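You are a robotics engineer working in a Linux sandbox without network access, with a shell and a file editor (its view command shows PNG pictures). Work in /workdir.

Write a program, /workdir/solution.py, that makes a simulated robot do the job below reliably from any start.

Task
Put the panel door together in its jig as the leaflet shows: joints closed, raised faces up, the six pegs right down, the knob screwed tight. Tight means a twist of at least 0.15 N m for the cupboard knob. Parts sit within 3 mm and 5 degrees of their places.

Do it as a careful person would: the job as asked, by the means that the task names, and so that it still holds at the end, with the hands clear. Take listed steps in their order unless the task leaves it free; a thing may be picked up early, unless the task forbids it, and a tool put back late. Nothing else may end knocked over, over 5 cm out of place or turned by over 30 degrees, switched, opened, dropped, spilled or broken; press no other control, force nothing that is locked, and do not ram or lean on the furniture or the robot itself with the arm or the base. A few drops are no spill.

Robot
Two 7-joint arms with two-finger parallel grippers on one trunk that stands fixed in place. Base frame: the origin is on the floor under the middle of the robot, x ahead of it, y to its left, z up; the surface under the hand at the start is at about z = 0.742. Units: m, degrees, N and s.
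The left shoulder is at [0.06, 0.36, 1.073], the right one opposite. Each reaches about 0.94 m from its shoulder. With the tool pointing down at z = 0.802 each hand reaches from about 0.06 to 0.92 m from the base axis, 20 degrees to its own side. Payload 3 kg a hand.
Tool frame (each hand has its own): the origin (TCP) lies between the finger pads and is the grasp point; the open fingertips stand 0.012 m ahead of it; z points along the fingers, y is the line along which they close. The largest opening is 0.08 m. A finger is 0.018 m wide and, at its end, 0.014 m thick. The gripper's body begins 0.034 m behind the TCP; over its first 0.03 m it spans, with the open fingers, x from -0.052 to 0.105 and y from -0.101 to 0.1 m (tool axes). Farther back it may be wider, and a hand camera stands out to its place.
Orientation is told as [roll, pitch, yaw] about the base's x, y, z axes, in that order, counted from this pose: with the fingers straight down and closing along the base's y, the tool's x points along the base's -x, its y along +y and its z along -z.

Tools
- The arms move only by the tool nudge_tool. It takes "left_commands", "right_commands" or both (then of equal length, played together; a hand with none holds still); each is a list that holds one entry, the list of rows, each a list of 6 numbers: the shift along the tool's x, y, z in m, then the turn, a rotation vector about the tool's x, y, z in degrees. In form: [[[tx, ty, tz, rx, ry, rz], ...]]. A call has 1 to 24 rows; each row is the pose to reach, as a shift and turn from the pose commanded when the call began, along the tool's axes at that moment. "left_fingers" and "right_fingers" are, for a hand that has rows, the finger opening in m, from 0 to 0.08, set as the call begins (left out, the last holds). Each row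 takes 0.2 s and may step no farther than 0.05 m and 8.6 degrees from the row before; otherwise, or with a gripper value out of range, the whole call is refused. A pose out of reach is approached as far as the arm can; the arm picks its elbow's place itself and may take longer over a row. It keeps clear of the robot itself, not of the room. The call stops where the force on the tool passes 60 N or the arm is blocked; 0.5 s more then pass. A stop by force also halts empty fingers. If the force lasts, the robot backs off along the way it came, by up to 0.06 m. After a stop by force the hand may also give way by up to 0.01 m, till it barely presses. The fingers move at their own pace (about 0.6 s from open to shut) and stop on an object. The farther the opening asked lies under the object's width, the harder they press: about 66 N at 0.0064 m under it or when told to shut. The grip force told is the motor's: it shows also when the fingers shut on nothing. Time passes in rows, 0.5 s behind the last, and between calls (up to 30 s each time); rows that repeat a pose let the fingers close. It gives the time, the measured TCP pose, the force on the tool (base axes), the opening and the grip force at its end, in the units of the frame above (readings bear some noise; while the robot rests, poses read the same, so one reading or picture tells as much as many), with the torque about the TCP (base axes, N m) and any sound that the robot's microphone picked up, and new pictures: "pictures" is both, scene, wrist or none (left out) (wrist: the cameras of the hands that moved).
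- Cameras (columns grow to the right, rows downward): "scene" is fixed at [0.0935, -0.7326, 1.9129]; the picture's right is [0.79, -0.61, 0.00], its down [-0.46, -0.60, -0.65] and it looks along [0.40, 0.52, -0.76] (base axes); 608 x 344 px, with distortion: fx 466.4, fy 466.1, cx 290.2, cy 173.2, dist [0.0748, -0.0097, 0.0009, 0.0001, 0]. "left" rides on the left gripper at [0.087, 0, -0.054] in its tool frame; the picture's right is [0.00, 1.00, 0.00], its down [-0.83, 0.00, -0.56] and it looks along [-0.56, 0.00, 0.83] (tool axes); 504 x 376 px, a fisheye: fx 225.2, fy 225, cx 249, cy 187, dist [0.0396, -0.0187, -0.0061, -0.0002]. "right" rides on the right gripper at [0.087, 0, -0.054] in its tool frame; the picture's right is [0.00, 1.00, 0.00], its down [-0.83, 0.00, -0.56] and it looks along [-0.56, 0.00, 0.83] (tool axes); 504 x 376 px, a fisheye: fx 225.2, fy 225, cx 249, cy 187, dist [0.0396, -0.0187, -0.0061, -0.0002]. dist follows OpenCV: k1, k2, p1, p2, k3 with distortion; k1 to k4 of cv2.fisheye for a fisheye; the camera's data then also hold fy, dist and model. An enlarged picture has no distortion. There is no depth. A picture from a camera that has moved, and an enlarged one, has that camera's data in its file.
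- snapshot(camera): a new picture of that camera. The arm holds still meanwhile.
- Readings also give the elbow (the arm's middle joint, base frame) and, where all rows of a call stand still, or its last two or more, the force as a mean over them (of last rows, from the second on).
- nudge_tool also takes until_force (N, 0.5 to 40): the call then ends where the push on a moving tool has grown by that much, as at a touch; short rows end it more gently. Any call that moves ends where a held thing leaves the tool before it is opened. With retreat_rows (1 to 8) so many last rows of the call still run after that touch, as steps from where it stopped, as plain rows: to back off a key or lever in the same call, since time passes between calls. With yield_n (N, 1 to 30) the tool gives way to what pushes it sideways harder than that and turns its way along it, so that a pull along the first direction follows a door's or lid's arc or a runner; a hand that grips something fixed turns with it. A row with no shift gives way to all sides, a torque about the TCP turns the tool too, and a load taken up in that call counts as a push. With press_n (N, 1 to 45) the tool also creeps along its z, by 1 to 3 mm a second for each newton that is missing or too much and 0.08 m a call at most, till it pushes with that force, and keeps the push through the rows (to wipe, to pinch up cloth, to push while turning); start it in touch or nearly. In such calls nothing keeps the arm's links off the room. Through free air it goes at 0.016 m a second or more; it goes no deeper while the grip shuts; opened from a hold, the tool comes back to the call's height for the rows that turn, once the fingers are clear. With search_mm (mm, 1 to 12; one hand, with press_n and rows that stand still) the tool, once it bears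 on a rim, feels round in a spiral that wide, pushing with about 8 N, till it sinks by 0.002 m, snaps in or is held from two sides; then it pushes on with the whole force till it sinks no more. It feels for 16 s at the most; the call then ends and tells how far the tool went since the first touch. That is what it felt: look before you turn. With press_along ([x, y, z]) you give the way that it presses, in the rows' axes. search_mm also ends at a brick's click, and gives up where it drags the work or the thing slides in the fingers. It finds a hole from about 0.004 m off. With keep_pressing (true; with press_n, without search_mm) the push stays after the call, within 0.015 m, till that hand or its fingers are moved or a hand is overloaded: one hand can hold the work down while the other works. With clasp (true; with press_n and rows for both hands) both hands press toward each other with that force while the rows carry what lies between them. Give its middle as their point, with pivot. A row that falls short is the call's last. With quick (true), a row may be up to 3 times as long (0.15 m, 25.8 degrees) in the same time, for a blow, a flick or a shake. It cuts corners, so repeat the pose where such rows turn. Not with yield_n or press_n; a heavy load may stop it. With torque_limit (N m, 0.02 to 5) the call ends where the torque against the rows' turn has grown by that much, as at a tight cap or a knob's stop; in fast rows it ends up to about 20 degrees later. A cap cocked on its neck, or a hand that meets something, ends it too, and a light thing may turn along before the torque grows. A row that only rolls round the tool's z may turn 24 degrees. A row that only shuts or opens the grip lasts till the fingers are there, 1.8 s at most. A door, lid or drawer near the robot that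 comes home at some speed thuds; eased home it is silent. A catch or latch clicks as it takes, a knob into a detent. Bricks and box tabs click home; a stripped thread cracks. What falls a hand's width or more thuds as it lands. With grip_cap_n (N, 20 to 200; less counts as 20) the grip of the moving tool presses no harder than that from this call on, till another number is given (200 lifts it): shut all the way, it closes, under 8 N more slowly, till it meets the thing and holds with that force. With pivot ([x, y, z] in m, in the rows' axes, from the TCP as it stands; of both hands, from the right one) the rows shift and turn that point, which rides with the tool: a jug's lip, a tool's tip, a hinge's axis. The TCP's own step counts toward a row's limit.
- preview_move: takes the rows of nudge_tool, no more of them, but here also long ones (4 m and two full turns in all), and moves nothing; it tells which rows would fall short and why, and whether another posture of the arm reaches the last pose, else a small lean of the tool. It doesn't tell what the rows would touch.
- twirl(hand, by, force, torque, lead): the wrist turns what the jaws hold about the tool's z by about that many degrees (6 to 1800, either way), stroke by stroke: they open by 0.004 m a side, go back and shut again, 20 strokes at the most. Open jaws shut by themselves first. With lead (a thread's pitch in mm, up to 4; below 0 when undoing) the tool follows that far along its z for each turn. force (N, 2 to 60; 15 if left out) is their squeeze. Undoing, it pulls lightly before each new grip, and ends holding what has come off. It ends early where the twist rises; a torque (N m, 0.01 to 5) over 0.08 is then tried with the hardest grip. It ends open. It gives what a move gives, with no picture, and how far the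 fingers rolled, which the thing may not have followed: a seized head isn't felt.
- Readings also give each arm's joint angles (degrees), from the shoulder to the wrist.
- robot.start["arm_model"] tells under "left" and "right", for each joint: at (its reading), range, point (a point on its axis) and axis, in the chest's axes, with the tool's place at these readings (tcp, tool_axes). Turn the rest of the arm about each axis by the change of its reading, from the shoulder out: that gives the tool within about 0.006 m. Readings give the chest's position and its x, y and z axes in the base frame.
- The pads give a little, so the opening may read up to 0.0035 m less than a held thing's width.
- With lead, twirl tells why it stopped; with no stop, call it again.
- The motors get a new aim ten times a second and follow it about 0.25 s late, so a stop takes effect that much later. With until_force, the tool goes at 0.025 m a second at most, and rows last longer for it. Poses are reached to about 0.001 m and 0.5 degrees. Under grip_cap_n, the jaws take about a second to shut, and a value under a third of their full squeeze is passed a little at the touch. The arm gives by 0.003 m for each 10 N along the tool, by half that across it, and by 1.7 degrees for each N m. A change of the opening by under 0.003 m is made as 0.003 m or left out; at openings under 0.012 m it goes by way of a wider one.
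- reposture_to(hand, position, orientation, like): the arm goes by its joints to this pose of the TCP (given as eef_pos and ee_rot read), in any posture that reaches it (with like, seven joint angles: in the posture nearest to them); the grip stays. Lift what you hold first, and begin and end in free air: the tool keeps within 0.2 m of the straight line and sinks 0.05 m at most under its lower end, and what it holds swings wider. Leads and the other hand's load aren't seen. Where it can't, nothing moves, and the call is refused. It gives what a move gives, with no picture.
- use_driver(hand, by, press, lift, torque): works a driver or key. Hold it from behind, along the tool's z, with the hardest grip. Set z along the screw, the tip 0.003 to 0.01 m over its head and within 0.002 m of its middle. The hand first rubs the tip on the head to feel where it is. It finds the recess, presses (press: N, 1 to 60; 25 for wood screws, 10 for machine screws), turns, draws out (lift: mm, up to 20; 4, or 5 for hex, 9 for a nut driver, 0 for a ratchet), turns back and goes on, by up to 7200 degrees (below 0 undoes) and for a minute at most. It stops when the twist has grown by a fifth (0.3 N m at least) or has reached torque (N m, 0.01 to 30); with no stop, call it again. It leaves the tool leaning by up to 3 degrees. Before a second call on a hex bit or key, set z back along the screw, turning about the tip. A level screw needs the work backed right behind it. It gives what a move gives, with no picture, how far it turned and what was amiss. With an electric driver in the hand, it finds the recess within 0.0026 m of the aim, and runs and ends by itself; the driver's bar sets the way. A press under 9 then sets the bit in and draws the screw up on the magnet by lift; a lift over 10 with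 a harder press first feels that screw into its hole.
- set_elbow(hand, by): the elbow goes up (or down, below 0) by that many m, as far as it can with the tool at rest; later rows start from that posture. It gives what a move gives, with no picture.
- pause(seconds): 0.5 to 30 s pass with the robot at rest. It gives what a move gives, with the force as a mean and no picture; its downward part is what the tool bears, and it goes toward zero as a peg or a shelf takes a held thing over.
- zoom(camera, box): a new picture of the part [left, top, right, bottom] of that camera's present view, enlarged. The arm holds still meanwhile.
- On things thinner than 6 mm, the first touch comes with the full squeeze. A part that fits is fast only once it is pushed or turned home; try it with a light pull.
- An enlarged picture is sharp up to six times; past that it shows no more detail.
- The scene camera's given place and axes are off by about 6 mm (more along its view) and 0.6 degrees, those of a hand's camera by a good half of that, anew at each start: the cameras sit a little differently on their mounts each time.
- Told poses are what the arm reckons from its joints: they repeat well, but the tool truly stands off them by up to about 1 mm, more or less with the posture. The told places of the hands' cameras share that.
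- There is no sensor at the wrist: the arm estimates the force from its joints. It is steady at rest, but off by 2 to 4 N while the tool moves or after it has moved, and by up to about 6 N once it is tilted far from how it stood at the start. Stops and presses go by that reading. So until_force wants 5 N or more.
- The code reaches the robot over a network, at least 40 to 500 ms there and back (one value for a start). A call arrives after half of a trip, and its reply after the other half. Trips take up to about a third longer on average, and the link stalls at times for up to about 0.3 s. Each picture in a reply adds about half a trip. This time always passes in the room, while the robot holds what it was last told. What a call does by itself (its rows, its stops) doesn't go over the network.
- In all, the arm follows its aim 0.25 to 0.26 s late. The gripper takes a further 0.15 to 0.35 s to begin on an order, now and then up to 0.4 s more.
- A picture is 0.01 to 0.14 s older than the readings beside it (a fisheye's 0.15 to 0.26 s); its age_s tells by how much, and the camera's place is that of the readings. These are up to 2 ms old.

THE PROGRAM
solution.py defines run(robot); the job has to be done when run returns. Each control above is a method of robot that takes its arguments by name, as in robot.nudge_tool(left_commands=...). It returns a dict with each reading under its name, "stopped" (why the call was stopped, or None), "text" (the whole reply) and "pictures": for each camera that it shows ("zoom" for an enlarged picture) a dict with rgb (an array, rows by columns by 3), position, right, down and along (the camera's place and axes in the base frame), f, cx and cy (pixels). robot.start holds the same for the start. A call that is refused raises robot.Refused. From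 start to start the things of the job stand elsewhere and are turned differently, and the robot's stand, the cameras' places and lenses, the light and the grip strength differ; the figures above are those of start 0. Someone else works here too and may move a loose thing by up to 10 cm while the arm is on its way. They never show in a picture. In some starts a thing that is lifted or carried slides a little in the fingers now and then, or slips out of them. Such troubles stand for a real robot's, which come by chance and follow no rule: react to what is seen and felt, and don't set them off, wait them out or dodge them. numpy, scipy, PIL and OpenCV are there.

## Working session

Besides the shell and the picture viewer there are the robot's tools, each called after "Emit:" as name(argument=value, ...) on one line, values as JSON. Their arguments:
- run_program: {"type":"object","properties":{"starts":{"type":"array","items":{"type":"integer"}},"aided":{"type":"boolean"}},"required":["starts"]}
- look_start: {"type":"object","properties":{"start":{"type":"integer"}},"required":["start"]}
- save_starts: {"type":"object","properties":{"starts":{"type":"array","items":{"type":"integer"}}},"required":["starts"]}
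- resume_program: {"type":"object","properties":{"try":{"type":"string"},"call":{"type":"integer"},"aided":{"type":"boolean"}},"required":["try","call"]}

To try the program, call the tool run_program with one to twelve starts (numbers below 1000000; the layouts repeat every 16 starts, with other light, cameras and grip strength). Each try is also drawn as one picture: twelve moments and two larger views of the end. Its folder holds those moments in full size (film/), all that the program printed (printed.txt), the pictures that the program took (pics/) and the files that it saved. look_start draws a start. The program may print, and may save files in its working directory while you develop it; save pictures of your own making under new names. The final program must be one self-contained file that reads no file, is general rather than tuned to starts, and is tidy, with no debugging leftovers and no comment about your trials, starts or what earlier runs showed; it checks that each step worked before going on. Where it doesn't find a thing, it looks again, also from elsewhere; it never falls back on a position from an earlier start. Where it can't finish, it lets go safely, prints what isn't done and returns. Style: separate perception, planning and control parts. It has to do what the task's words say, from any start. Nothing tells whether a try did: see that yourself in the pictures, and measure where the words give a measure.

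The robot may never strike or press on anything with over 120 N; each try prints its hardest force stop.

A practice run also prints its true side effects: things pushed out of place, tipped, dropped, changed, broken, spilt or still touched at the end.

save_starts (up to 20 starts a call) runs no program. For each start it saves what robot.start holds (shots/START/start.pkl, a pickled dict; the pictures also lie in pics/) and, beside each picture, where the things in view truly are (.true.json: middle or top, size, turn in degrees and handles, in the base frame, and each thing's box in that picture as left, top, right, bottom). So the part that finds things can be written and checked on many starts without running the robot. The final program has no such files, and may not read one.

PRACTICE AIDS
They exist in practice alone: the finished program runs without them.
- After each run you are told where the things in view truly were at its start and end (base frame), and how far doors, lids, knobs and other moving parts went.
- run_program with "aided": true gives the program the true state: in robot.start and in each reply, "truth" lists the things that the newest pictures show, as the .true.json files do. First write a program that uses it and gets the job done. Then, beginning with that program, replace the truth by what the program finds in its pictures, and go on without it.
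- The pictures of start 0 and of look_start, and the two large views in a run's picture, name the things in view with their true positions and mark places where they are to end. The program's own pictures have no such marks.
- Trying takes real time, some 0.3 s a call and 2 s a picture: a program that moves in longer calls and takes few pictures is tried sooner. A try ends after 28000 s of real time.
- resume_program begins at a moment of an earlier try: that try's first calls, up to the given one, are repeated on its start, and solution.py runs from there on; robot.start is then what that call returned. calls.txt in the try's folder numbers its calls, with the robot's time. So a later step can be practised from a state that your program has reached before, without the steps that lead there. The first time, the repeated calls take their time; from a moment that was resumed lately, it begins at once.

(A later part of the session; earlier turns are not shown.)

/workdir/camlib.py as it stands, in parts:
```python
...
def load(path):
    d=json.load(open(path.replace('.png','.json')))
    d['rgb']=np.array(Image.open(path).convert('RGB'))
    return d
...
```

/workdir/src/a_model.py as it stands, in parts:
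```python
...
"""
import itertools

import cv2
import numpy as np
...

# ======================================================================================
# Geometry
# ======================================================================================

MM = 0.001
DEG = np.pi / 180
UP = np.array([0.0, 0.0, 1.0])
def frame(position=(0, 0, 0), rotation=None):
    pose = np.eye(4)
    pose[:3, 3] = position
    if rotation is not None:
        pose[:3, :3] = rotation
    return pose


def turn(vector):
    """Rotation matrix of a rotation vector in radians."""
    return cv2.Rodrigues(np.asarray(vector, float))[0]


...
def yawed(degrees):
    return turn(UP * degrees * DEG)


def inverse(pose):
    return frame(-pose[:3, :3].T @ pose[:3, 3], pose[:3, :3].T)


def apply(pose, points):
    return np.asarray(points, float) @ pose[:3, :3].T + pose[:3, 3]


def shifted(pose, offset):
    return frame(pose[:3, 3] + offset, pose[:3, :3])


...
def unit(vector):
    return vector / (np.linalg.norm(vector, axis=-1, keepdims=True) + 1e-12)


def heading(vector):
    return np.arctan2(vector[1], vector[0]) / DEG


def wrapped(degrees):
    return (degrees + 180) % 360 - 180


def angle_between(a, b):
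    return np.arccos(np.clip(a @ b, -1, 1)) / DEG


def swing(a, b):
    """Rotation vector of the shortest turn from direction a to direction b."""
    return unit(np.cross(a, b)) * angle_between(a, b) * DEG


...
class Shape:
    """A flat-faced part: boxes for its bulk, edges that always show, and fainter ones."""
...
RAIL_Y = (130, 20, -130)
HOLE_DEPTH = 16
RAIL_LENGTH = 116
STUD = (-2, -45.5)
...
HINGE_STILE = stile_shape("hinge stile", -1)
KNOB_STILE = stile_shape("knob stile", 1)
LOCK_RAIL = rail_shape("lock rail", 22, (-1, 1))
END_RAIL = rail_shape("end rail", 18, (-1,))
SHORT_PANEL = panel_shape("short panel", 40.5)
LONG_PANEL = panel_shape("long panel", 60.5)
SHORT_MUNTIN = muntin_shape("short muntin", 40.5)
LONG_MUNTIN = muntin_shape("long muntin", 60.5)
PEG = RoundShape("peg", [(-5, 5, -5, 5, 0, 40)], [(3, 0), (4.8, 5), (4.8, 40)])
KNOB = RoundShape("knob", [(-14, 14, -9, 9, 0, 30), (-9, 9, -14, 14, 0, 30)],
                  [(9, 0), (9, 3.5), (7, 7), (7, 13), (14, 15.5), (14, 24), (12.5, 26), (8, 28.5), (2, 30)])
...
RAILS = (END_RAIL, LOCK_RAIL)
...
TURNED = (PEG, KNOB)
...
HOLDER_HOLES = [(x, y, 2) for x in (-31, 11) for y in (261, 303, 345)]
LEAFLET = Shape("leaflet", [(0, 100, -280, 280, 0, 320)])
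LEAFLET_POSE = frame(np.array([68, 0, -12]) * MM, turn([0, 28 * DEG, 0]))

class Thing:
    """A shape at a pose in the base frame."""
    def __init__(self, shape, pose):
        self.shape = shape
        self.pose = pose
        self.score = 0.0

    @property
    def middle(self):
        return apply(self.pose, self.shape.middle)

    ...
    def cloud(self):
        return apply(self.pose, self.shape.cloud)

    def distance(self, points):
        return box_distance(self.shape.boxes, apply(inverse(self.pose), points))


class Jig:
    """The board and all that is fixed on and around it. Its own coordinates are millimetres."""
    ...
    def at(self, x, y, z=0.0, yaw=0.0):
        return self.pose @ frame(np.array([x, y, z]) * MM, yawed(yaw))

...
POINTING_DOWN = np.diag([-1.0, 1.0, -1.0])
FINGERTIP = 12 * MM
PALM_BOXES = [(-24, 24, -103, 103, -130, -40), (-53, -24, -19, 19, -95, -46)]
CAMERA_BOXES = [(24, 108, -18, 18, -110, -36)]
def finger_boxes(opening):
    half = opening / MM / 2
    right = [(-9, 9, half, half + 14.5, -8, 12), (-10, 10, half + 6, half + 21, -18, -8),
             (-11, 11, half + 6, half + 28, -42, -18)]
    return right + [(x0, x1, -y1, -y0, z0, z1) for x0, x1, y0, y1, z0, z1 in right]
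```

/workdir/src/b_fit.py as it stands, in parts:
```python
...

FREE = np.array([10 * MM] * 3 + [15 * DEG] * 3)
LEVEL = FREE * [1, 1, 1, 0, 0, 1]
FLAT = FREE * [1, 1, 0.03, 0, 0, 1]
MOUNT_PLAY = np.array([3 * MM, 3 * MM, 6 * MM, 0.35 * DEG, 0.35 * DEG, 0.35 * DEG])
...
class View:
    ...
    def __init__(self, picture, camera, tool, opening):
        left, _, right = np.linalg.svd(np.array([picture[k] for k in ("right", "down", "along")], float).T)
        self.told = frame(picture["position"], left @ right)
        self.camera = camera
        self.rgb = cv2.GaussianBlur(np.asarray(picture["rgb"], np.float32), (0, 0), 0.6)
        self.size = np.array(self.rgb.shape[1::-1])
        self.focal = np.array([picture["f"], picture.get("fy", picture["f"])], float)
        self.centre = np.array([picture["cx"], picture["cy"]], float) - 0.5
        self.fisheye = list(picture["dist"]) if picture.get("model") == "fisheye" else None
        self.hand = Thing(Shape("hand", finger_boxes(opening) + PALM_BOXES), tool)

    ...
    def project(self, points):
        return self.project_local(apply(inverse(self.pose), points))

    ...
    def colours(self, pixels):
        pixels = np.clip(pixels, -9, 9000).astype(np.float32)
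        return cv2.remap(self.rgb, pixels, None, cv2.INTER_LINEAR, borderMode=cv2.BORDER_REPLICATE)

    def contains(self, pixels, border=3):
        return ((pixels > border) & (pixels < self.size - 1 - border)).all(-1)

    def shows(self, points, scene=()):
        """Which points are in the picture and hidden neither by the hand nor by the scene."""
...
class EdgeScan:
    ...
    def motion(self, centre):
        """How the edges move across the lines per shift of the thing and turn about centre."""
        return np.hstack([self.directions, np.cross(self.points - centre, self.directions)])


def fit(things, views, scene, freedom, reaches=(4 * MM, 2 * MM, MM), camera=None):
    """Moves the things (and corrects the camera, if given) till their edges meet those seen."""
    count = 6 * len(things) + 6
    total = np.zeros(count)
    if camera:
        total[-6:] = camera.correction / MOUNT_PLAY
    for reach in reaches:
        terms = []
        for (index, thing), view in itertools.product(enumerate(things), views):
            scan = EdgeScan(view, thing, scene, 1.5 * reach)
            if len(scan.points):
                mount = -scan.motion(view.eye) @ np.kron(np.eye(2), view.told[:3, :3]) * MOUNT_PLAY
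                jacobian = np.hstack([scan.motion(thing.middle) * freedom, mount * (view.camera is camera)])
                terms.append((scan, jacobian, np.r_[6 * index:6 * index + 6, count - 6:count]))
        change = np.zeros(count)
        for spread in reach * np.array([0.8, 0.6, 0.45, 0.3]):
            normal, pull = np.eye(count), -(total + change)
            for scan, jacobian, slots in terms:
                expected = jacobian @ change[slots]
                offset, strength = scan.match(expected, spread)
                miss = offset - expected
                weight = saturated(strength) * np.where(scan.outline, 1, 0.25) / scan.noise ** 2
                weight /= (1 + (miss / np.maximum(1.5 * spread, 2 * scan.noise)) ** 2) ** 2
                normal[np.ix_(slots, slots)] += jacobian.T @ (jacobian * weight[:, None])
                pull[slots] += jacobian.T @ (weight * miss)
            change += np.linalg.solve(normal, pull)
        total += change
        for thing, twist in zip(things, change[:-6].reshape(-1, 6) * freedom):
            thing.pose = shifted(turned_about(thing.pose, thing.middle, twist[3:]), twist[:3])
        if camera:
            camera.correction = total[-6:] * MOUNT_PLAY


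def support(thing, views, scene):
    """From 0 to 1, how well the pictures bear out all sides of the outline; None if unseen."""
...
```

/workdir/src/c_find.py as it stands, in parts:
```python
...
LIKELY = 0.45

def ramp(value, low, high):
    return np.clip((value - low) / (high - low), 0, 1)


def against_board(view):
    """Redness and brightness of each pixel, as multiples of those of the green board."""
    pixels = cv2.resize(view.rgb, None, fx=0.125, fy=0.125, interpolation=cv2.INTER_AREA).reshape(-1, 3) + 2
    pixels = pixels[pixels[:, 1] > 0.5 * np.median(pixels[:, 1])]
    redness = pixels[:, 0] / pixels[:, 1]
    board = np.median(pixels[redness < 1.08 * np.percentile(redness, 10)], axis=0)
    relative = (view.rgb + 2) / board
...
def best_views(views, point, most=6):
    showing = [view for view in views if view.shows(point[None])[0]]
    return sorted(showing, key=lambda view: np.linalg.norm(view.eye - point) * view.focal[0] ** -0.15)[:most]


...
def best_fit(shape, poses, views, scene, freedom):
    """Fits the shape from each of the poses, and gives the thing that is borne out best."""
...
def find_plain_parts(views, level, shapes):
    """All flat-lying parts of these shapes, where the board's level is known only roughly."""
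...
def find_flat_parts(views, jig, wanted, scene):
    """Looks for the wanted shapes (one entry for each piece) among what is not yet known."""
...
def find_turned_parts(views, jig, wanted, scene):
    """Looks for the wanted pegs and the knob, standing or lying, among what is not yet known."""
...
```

```bash
cd /workdir && python - <<'E'
s=open('src/b_fit.py').read()
s=s.replace("FLAT = FREE * [1, 1, 0.03, 0, 0, 1]","FLAT = FREE * [1, 1, 0, 0, 0, 1]")
s=s.replace("FREE = np.array([10 * MM] * 3 + [15 * DEG] * 3)","FREE = np.diag([10 * MM] * 3 + [15 * DEG] * 3)")
s=s.replace("scan.motion(thing.middle) * freedom,","scan.motion(thing.middle) @ freedom,")
s=s.replace("change[:-6].reshape(-1, 6) * freedom)","change[:-6].reshape(-1, 6) @ freedom.T)")
s=s.replace('''    """Moves the things (and corrects the camera, if given) till their edges meet those seen."""''','''    """Moves the things (and corrects the camera, if given) till their edges meet those seen.

    The columns of freedom are the shifts and turns that a thing may make, at their likely size.
    """''')
s=s.replace('self.hand = Thing(Shape("hand", finger_boxes(opening) + PALM_BOXES), tool)','self.hand = Thing(fingers_shape(opening), tool)')
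open('src/b_fit.py','w').write(s)
s=open('src/a_model.py').read()
a=s.index('PALM_BOXES =')
s=s[:a]+'''FINGER_HALF_WIDTH = 9 * MM
WIDEST_OPENING = 80 * MM
HAND_BODY = Shape("hand", [(-24, 24, -103, 103, -130, -40), (-53, -24, -19, 19, -95, -46),
                           (24, 108, -18, 18, -110, -36), (-60, 60, -60, 60, -270, -130)])


def fingers_shape(opening):
    half = opening / MM / 2
    right = [(-9, 9, half, half + 14.5, -8, 12), (-10, 10, half + 6, half + 21, -18, -8),
             (-11, 11, half + 6, half + 28, -42, -18)]
    return Shape("fingers", right + [(x0, x1, -y1, -y0, z0, z1) for x0, x1, y0, y1, z0, z1 in right])


'''
s=s.replace('''

# ======================================================================================
# The hand, in its tool frame''','''

# Where a part belongs in the jig and, for a flat one, the x from which it is slid home.
Place = namedtuple("Place", "shape x y z yaw start", defaults=(0, 0, None))

RAIL_PLACES = [Place(END_RAIL, -58, RAIL_Y[0], start=-90), Place(LOCK_RAIL, -58, RAIL_Y[1], start=-90),
               Place(END_RAIL, -58, RAIL_Y[2], yaw=180, start=-90)]
STILE_PLACE = Place(KNOB_STILE, -134, 0, start=-166)
KNOB_PLACE = Place(KNOB, STILE_PLACE.x + STUD[0], STUD[1], z=20)
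LEAFLET_STEPS = [
    RAIL_PLACES,
    [Place(SHORT_PANEL, -22, 77, start=-175), Place(LONG_PANEL, -22, -57, start=-175)],
    [Place(SHORT_MUNTIN, -58, 77, start=-162), Place(LONG_MUNTIN, -58, -57, start=-162)],
    [Place(SHORT_PANEL, -94, 77, start=-175), Place(LONG_PANEL, -94, -57, start=-175)],
    [STILE_PLACE],
    [Place(PEG, x, y) for x in (HOLE_DEPTH, -RAIL_LENGTH - HOLE_DEPTH) for y in RAIL_Y[::-1]],
    [KNOB_PLACE],
]
PLACES = sum(LEAFLET_STEPS, [])


# ======================================================================================
# The hand, in its tool frame''')
s=s.replace("import itertools\n","import itertools\nfrom collections import Counter, namedtuple\n")
s=s.replace('''        self.score = 0.0

    @property
    def middle''','''        self.score = 0.0
        self.sides_known = shape is not END_RAIL

    @property
    def middle''')
s=s.replace('''def swing(a, b):''','''def ramp(value, low, high):
    return np.clip((value - low) / (high - low), 0, 1)


def square_to(vector, axis):
    """The direction of that part of the vector which is at right angles to the axis."""
    return unit(vector - (vector @ axis) * axis)


def swing(a, b):''')
open('src/a_model.py','w').write(s)
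s=open('src/c_find.py').read()
s=s.replace('''def ramp(value, low, high):
    return np.clip((value - low) / (high - low), 0, 1)


''','')
open('src/c_find.py','w').write(s)
E
cat > src/d_bench.py <<'E'
# ======================================================================================
# Perception: keeping track of the work
# ======================================================================================

HALF_TURN = frame(rotation=yawed(180))


def find_jig(views, level):
    """The jig, from the stile that lies in it with its slot toward the robot; None if unseen."""
    stiles = [stile for stile in find_plain_parts(views, level, [HINGE_STILE]) if stile.pose[0, 0] > 0.5]
    for stile in sorted(stiles, key=lambda stile: -stile.middle[0]):
        rival = best_fit(KNOB_STILE, [stile.pose], views, [], LEVEL)
        if stile.score > rival.score:
            return Jig(stile.pose @ inverse(HINGE_POSE))
    return None


def calibrate(camera, target, views):
    """Finds how the camera sits from views all round a flat-lying part; tells how well that went."""
    results = []
    for offset in ((0, 0), (3, 3), (-3, 3), (3, -3), (-3, -3)):
        thing = Thing(target.shape, target.pose)
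        camera.correction = np.array([*offset, 0, 0, 0, 0]) * MM
        fit([thing], views, [], 0.3 * LEVEL, (10 * MM, 8 * MM, 6 * MM), camera)
        fit([thing], views, [], LEVEL, (4 * MM, 3 * MM, 2 * MM, MM, MM), camera)
        scores = [support(thing, [view], []) or 0.0 for view in views]
        results.append(((np.mean(scores) + min(scores)) / 2, camera.correction))
    score, camera.correction = max(results, key=lambda result: result[0])
    return score


def groove_evidence(rail, views, scene):
    """Above 0 if the views show the rail's one groove where its pose has it, below 0 if opposite."""
    evidence = 0.0
    for view, side in itertools.product(views, (-1, 1)):
        face = apply(rail.pose, np.array([[(x, 18 * side, z) for x in range(-50, 51, 5)]
                                          for z in (17, 16, 15, 12, 11, 10)]) * MM)
        facing = unit(view.eye - face[-1]) @ rail.pose[:3, 1] * side
        pixels = view.project(face)
        seen = (facing > 0.5) & (np.linalg.norm(pixels[0] - pixels[-1], axis=1) > 5)
        seen &= view.shows(face[-1], [other for other in scene if other is not rail]) & view.contains(pixels[0])
        if seen.sum() > 8:
            brightness = view.colours(pixels[:, seen]).mean((1, 2))
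            evidence -= side * np.clip((0.93 - brightness[3:].mean() / brightness[:3].mean()) / 0.07, -1, 1)
    return evidence


class Bench:
    """What is known of the work: the jig, the loose parts and the parts that are in their places."""

    def __init__(self, jig):
        self.jig = jig
        self.hinge = Thing(HINGE_STILE, jig.pose @ HINGE_POSE)
        self.loose = []
        self.fitted = {}

    def scene(self, *without):
        things = [*self.jig.fixtures, self.hinge, *self.fitted.values(), *self.loose]
        return [thing for thing in things if thing not in without]

    def missing(self):
        needed = Counter(place.shape for place in PLACES if place not in self.fitted)
        return list((needed - Counter(thing.shape for thing in self.loose)).elements())

    def refit_jig(self, views):
        fit([self.hinge], best_views(views, self.hinge.middle, 12), [], LEVEL, np.array([10, 8, 5, 3, 2, 1]) * MM)
        self.jig = Jig(self.hinge.pose @ inverse(HINGE_POSE))
        return support(self.hinge, views, []) or 0.0

    def refine_camera(self, camera, views):
        """Improves the camera's calibration with all parts that lie flat."""
        things = [Thing(thing.shape, thing.pose) for thing in [self.hinge, *self.loose]
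                  if thing.shape not in TURNED and thing.tilt < 0.1]
        fit(things, [view for view in views if view.camera is camera], things, LEVEL, (2 * MM, MM, MM), camera)

    def refit(self, thing, views):
        """Measures a thing again where it is thought to be; tells whether it is there."""
        trial = Thing(thing.shape, thing.pose)
        scene = self.scene(thing)
        fit([trial], views, scene, FLAT, (5 * MM, 3 * MM, 2 * MM, MM))
        thing.score = support(trial, views, scene) or 0.0
        if thing.score > LIKELY:
            thing.pose = trial.pose
        return thing.score > LIKELY

    def in_plain_view(self, thing, view):
        steep = unit(view.eye - thing.middle)[2] > 0.62
        upper = thing.cloud[thing.cloud[:, 2] > thing.middle[2]]
        return steep and view.shows(upper, self.scene(thing)).mean() > 0.7

    def check(self, views, *without):
        """Forgets the loose things that the views should show and don't, and gives them."""
        gone = []
        for thing in self.loose:
            showing = [view for view in views if thing not in without and self.in_plain_view(thing, view)]
            if showing and (support(thing, showing, self.scene()) or 0.0) < 0.35 and not self.refit(thing, showing):
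                gone.append(thing)
        self.loose = [thing for thing in self.loose if thing not in gone]
        return gone

    def find_missing(self, views):
        self.loose += find_flat_parts(views, self.jig, [s for s in self.missing() if s not in TURNED], self.scene())
        self.loose += find_turned_parts(views, self.jig, [s for s in self.missing() if s in TURNED], self.scene())
        for thing in self.loose:
            self.find_groove(thing, views)

    def find_groove(self, rail, views):
        if not rail.sides_known and rail.tilt < 45:
            evidence = groove_evidence(rail, views, self.scene())
            rail.sides_known = abs(evidence) > 1.2
            if evidence < 0:
                rail.pose = rail.pose @ HALF_TURN


E
python - <<'E'
s=open('/workdir/src/a_model.py').read()
s=s.replace("LEAFLET_POSE =","HINGE_POSE = frame([18 * MM, 0, 0])\nLEAFLET_POSE =")
open('/workdir/src/a_model.py','w').write(s)
E
cat > src/e_plan.py <<'E'
# ======================================================================================
# Planning
# ======================================================================================

HOVER = 0.10
BUILD_AREA = Shape("build area", [(-234, 0, -182, 182, 0, 50)])

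Grasp = namedtuple("Grasp", "pose width cost")
Transfer = namedtuple("Transfer", "reach grasp opening goal")
Push = namedtuple("Push", "reach start opening")


class Solid:
    """The boxes of some things in the base frame."""

    def __init__(self, things):
        self.centres = np.concatenate([apply(t.pose, t.shape.boxes.mean(2)) for t in things])
        self.halves = np.concatenate([np.diff(t.shape.boxes) / 2 * t.pose[:3, :3].T for t in things])

    def gap(self, other):
        """The least gap to the other solid along any separating axis; below 0 where they overlap."""
        a, b = np.broadcast_arrays(self.halves[:, None], other.halves[None])
        crossed = np.cross(unit(a)[:, :, :, None], unit(b)[:, :, None]).reshape(*a.shape[:2], 9, 3)
        halves = np.concatenate([a, b], 2)
        axes = unit(np.concatenate([halves, crossed + 1e-6], 2))
        apart = np.abs(axes @ (self.centres[:, None] - other.centres[None])[..., None])[..., 0]
        return (apart - np.abs(axes @ halves.swapaxes(2, 3)).sum(3)).max(2).min()


class Room:
    """Tells where the hand fits between the things on the bench."""

    def __init__(self, bench, *without):
        self.things = Solid(bench.scene(*without))
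        self.ground = Solid([bench.jig.board, bench.jig.table])

    def fits(self, tool, opening, margin):
        fingers, body = Solid([Thing(fingers_shape(opening), tool)]), Solid([Thing(HAND_BODY, tool)])
        return (fingers.gap(self.things) > margin and body.gap(self.things) > margin + 2 * MM
                and fingers.gap(self.ground) > 0.5 * MM and body.gap(self.ground) > 4 * MM)

    def admits(self, tool, opening, margin):
        """Whether the hand can come down to this pose from above."""
        return all(self.fits(backed_off(tool, distance * MM), opening, margin) for distance in (0, 25, 60))


def backed_off(tool, distance):
    """The tool moved up, as steeply as it can be while staying astride what it has between its fingers."""
    return shifted(tool, square_to(UP, tool[:3, 1]) * distance)


def pointing_down(yaw, lean=0.0):
    """A tool orientation; lean swings the fingertips away from the camera's side."""
    return yawed(yaw) @ turn([0, -lean * DEG, 0]) @ POINTING_DOWN


def fingertip_drop(rotation):
    """How far the lowest corner of a fingertip lies under the TCP."""
    return FINGER_HALF_WIDTH * abs(rotation[2, 0]) - FINGERTIP * rotation[2, 2]


class Reach:
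    """Which tool poses one arm takes with ease, with its elbow up."""

    def __init__(self, side, start):
        model = start["arm_model"][side]
        points = np.array(model["point"])
        self.side = side
        self.sign = 1 if side == "left" else -1
        self.shoulder = points[0] + start["chest position"]
        self.upper_arm, self.forearm = np.linalg.norm(points[[3, 4]] - points[[0, 3]], axis=1)
        hand = model["tcp"] - points[5]
        self.hand_length = abs(hand @ model["axis"][6])
        self.wrist_offset = np.sqrt(hand @ hand - self.hand_length ** 2)
        self.roll_middle = np.mean(model["range"][6])

    def bearing(self, point):
        return heading(point - self.shoulder)

    def posture(self, tool):
        """Stretch of the arm (1 is straight), bend of the wrist, and its roll from mid-range."""
        axis = tool[:3, 2]
        flange = tool[:3, 3] - self.hand_length * axis - self.shoulder
        forearm = flange
        for _ in range(2):
            outward = square_to(forearm, axis)
            wrist = flange - self.wrist_offset * outward
            span = np.linalg.norm(wrist)
            cosine = (self.forearm ** 2 + span ** 2 - self.upper_arm ** 2) / (2 * self.forearm * span)
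            droop = np.arccos(min(cosine, 1)) + 12 * DEG
            forearm = np.cos(droop) * wrist / span - np.sin(droop) * square_to(UP, wrist / span)
        roll = heading(outward @ tool[:3, :2] * -1)
        return span / (self.upper_arm + self.forearm), angle_between(forearm, axis), wrapped(roll - self.roll_middle)

    def strain(self, tool):
        """0 for an easy pose, more near the arm's limits, and infinite beyond them."""
        stretch, bend, roll = self.posture(tool)
        strains = [ramp(stretch, 0.92, 0.985), ramp(stretch, 0.42, 0.32), ramp(bend, 35, 15), ramp(abs(roll), 110, 156)]
        return 2 * sum(np.square(strains)) if max(strains) < 1 else np.inf

    def between(self, start, goal):
        """Poses on the straight way to the goal, turning the way round that the wrist can."""
        swings = [swing(-UP, pose[:3, 2]) for pose in (start, goal)]
        yaws = [heading(turn(-tilt) @ -pose[:3, 0]) for tilt, pose in zip(swings, (start, goal))]
        expected = np.diff([self.posture(pose)[2] + self.bearing(pose[:3, 3]) for pose in (start, goal)])[0]
        yaw = expected + wrapped(yaws[1] - yaws[0] - expected)
        shift, tilt = goal[:3, 3] - start[:3, 3], swings[1] - swings[0]
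        count = int(max(np.linalg.norm(shift) / 0.04, (abs(yaw) + np.linalg.norm(tilt) / DEG) / 7.5)) + 1
        return [frame(start[:3, 3] + part * shift, turn(swings[0] + part * tilt) @ pointing_down(yaws[0] + part * yaw))
                for part in np.arange(1, count + 1) / count]


def plan_route(reach, start, goal, room, opening, load=None):
    """Up, across and down again, no higher than needed; load is a thing posed in the tool frame."""
    for rise in np.array([0, 15, 30, 50, 80, 130, 200]) * MM:
        height = max(start[2, 3], goal[2, 3]) + rise
        first, last = (shifted(pose, UP * (height - pose[2, 3])) for pose in (start, goal))
        across = reach.between(first, last)
        halfway = [shifted(b, (a - b)[:3, 3] / 2) for a, b in zip([first] + across, across)]
        if room is None or all(
                room.fits(pose, opening, 8 * MM) and not (load and min(
                    Solid([Thing(load.shape, pose @ load.pose)]).gap(solid) for solid in (room.things, room.ground)) < 6 * MM)
                for pose in across + halfway):
            break
    up = reach.between(start, first) + [first] if height > start[2, 3] + 3 * MM else []
    down = [last] + reach.between(last, goal) if height > goal[2, 3] + 3 * MM else [goal]
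    return up + across + down


def grasp_at(point, closing, down, lean, width, cost):
    sideways = np.cross(closing, down)
    return Grasp(frame(point, turn(-closing * lean * DEG) @ np.array([sideways, closing, down]).T), width, cost)


def flat_grasps(shape):
    """Grasps across the width of a part that lies on a face, in the part's frame."""
    room = min(np.diff(shape.boxes[0])[:, 0] @ shape.along / 2 - 14 * MM, 45 * MM)
    options = itertools.product((1, -1), (0, 10, -10, 20, -20, -30), np.linspace(-room, room, 7), (3, 6))
    for flip, lean, offset, clearance in options:
        point = shape.along * offset + UP * (clearance * MM + fingertip_drop(pointing_down(0, lean)))
        cost = abs(lean) / 20 + abs(offset) / (30 * MM) + clearance / 3
        yield grasp_at(point, flip * shape.across, -UP, lean, shape.size @ shape.across, cost)


def upright_grasps(shape):
    height, leans = (36, (0, 10, -10, 20, -20, -30, -40)) if shape is PEG else (21, (0, 15, -15, -30))
    for yaw, lean in itertools.product(range(0, 360, 15), leans):
        yield grasp_at(UP * height * MM, yawed(yaw)[:, 1], -UP, lean, shape.size[0], abs(lean) / 20)


def toppled_grasps(thing):
    """Grasps of a peg or knob on its side, aslant, so that the same hold can stand it up."""
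    aim = UP * (31 if thing.shape is PEG else 20) * MM
    height = apply(thing.pose, aim)[2] - thing.cloud[:, 2].min()
    closing = unit(np.cross(thing.pose[2, :3], UP))
    for flip, lean in itertools.product((1, -1), range(-80, 81, 5)):
        grasp = grasp_at(aim, flip * closing, -UP, lean, thing.shape.size[0], abs(lean) / 40)
        rotation = thing.pose[:3, :3] @ grasp.pose[:3, :3]
        if rotation[2, 2] < -0.5:
            back = max((fingertip_drop(rotation) + MM - height) / -rotation[2, 2], 0)
            yield grasp._replace(pose=grasp.pose @ frame([0, 0, -back]))


def grasps_of(thing):
    if thing.shape not in TURNED:
        return list(flat_grasps(thing.shape))
    return list(upright_grasps(thing.shape) if thing.tilt < 45 else toppled_grasps(thing))


def alike(shape, pose):
    """The poses in which the shape looks the same as in this one."""
    step = 30 if shape in TURNED else 180 if shape.reversible else 360
    return [pose @ frame(rotation=yawed(yaw)) for yaw in range(0, 360, step)]


def plan_transfer(bench, reaches, thing, goals, grasps=None):
    """The easiest way for one hand to take the thing and set it in one of the goal poses, or None."""
    room = Room(bench, thing)
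    for spare, margin in ((7 * MM, 4 * MM), (3.5 * MM, 1.5 * MM)):
        options = []
        for reach, grasp in itertools.product(reaches, grasps or grasps_of(thing)):
            source, opening = thing.pose @ grasp.pose, grasp.width + 2 * spare
            cost = grasp.cost + reach.strain(source) + np.linalg.norm(source[:3, 3] - reach.shoulder)
            if cost < np.inf and room.admits(source, opening, margin):
                for goal in goals:
                    target = goal @ grasp.pose
                    effort = 3 * np.linalg.norm((target - source)[:3, 3]) + angle_between(source[:3, 0], target[:3, 0]) / 400
                    options.append((cost + effort + reach.strain(target), Transfer(reach, grasp, opening, goal)))
        for cost, transfer in sorted(options, key=lambda option: option[0]):
            if cost < np.inf and room.admits(transfer.goal @ transfer.grasp.pose, transfer.opening, margin):
                return transfer
    return None


def parking_spots(bench, thing, near, most=40):
    """Poses on the board, clear of the build area and of all other things, the nearest first."""
    jig, shape = bench.jig, thing.shape
    others, build_area = Solid(bench.scene(thing)), Solid([Thing(BUILD_AREA, jig.pose)])
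    spots = []
    if shape is PEG:
        holes = [jig.at(*hole) for hole in HOLDER_HOLES]
        pegs = [other for other in bench.loose if other.shape is PEG]
        spots = [hole for hole in holes if all(peg.distance(apply(hole, [PEG.middle]))[0] > 8 * MM for peg in pegs)]
    grid = [jig.at(x, y, yaw=yaw) for x in range(-258, 30, 15) for y in range(-405, 406, 15)
            for yaw in ((0,) if shape in TURNED else (0, 90))]
    grid = [pose for pose in grid if jig.board.distance(apply(pose, shape.cloud * [1, 1, 0])).max() < MM]
    grid.sort(key=lambda pose: np.linalg.norm(pose[:3, 3] - near))
    for elbow_room in (30 * MM, 18 * MM, 6 * MM):
        free = (pose for pose in grid for solid in [Solid([Thing(shape, pose)])]
                if solid.gap(build_area) > 0 and solid.gap(others) > elbow_room)
        spots = spots or list(itertools.islice(free, most // 4 if shape in TURNED else most))
    step = 30 if shape in TURNED else 180
    return [spot @ frame(rotation=yawed(yaw)) for spot in spots for yaw in range(0, 360, step)]


def pusher_opening(shape):
    """How far apart the fingertips are set to push this part."""
    return 0.0 if shape in RAILS else min(shape.size[1] - 54 * MM, WIDEST_OPENING)


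def corridor(jig, place):
    """The space that a flat part and the fingers sweep as it is set down and slid home."""
    half_x, half_y = place.shape.size[:2] / 2 / MM
    fingers = pusher_opening(place.shape) / 2 / MM + 28
    boxes = [(place.start - half_x, place.x + half_x, place.y - half_y, place.y + half_y, 0, 50),
             (place.start - half_x - 24, place.start, place.y - fingers, place.y + fingers, 0, 50)]
    if place.shape in RAILS:
        boxes.append((place.start - 30, place.start + 30, place.y - half_y - 24, place.y + half_y + 24, 0, 50))
    return Solid([Thing(Shape("corridor", boxes), jig.pose)])


def things_in_the_way(bench, place, thing):
    if place.start is None:
        return []
    lane = corridor(bench.jig, place)
    return [other for other in bench.loose if other is not thing and lane.gap(Solid([other])) < 4 * MM]


def plan_push(bench, reaches, thing, contact, length):
    """How to push the thing into the jig with the fingertips, from the point contact on; or None."""
    jig, room, opening = bench.jig, Room(bench, thing), pusher_opening(thing.shape)
    options = []
    for reach, flip, lean in itertools.product(reaches, (1, -1), (0, 8, 16, 24)):
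        rotation = pointing_down(heading(jig.inward * flip), lean * flip)
        height = 3 * MM + fingertip_drop(rotation)
        ahead = FINGER_HALF_WIDTH / np.cos(lean * DEG) + (height - 8 * MM) * np.tan(lean * DEG)
        start = shifted(frame([*contact[:2], jig.level + height], rotation), -jig.inward * ahead)
        stroke = [shifted(start, jig.inward * distance) for distance in np.linspace(-4 * MM, length, 6)]
        cost = max(map(reach.strain, stroke)) + lean / 20 + 0.5 * reaches.index(reach)
        if cost < np.inf and all(room.fits(pose, opening, 1.5 * MM) for pose in stroke):
            options.append((cost, Push(reach, start, opening)))
    return min(options, key=lambda option: option[0])[1] if options else None


def viewpoint(lens, point, distance, yaw, slant, lean):
    """The tool pose that has its camera look at the point, slant degrees off the vertical."""
    rotation = pointing_down(yaw, lean)
    return frame(point - distance * pointing_down(yaw, slant)[:, 2] - rotation @ lens, rotation)


def plan_look(reach, lens, room, point, distance, slant, yaws):
    """A pose from which the arm sees the point, as nearly at this slant as it can; or None."""
    for more, yaw in itertools.product(range(0, 45, 8), yaws):
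        pose = viewpoint(lens, point, distance, yaw, slant + more, min(slant + more - 22, 20))
        if slant + more < 56 and reach.strain(pose) < 1.5 and (room is None or room.fits(pose, WIDEST_OPENING, 20 * MM)):
            return pose
    return None


E
```

```text
(no output)
```

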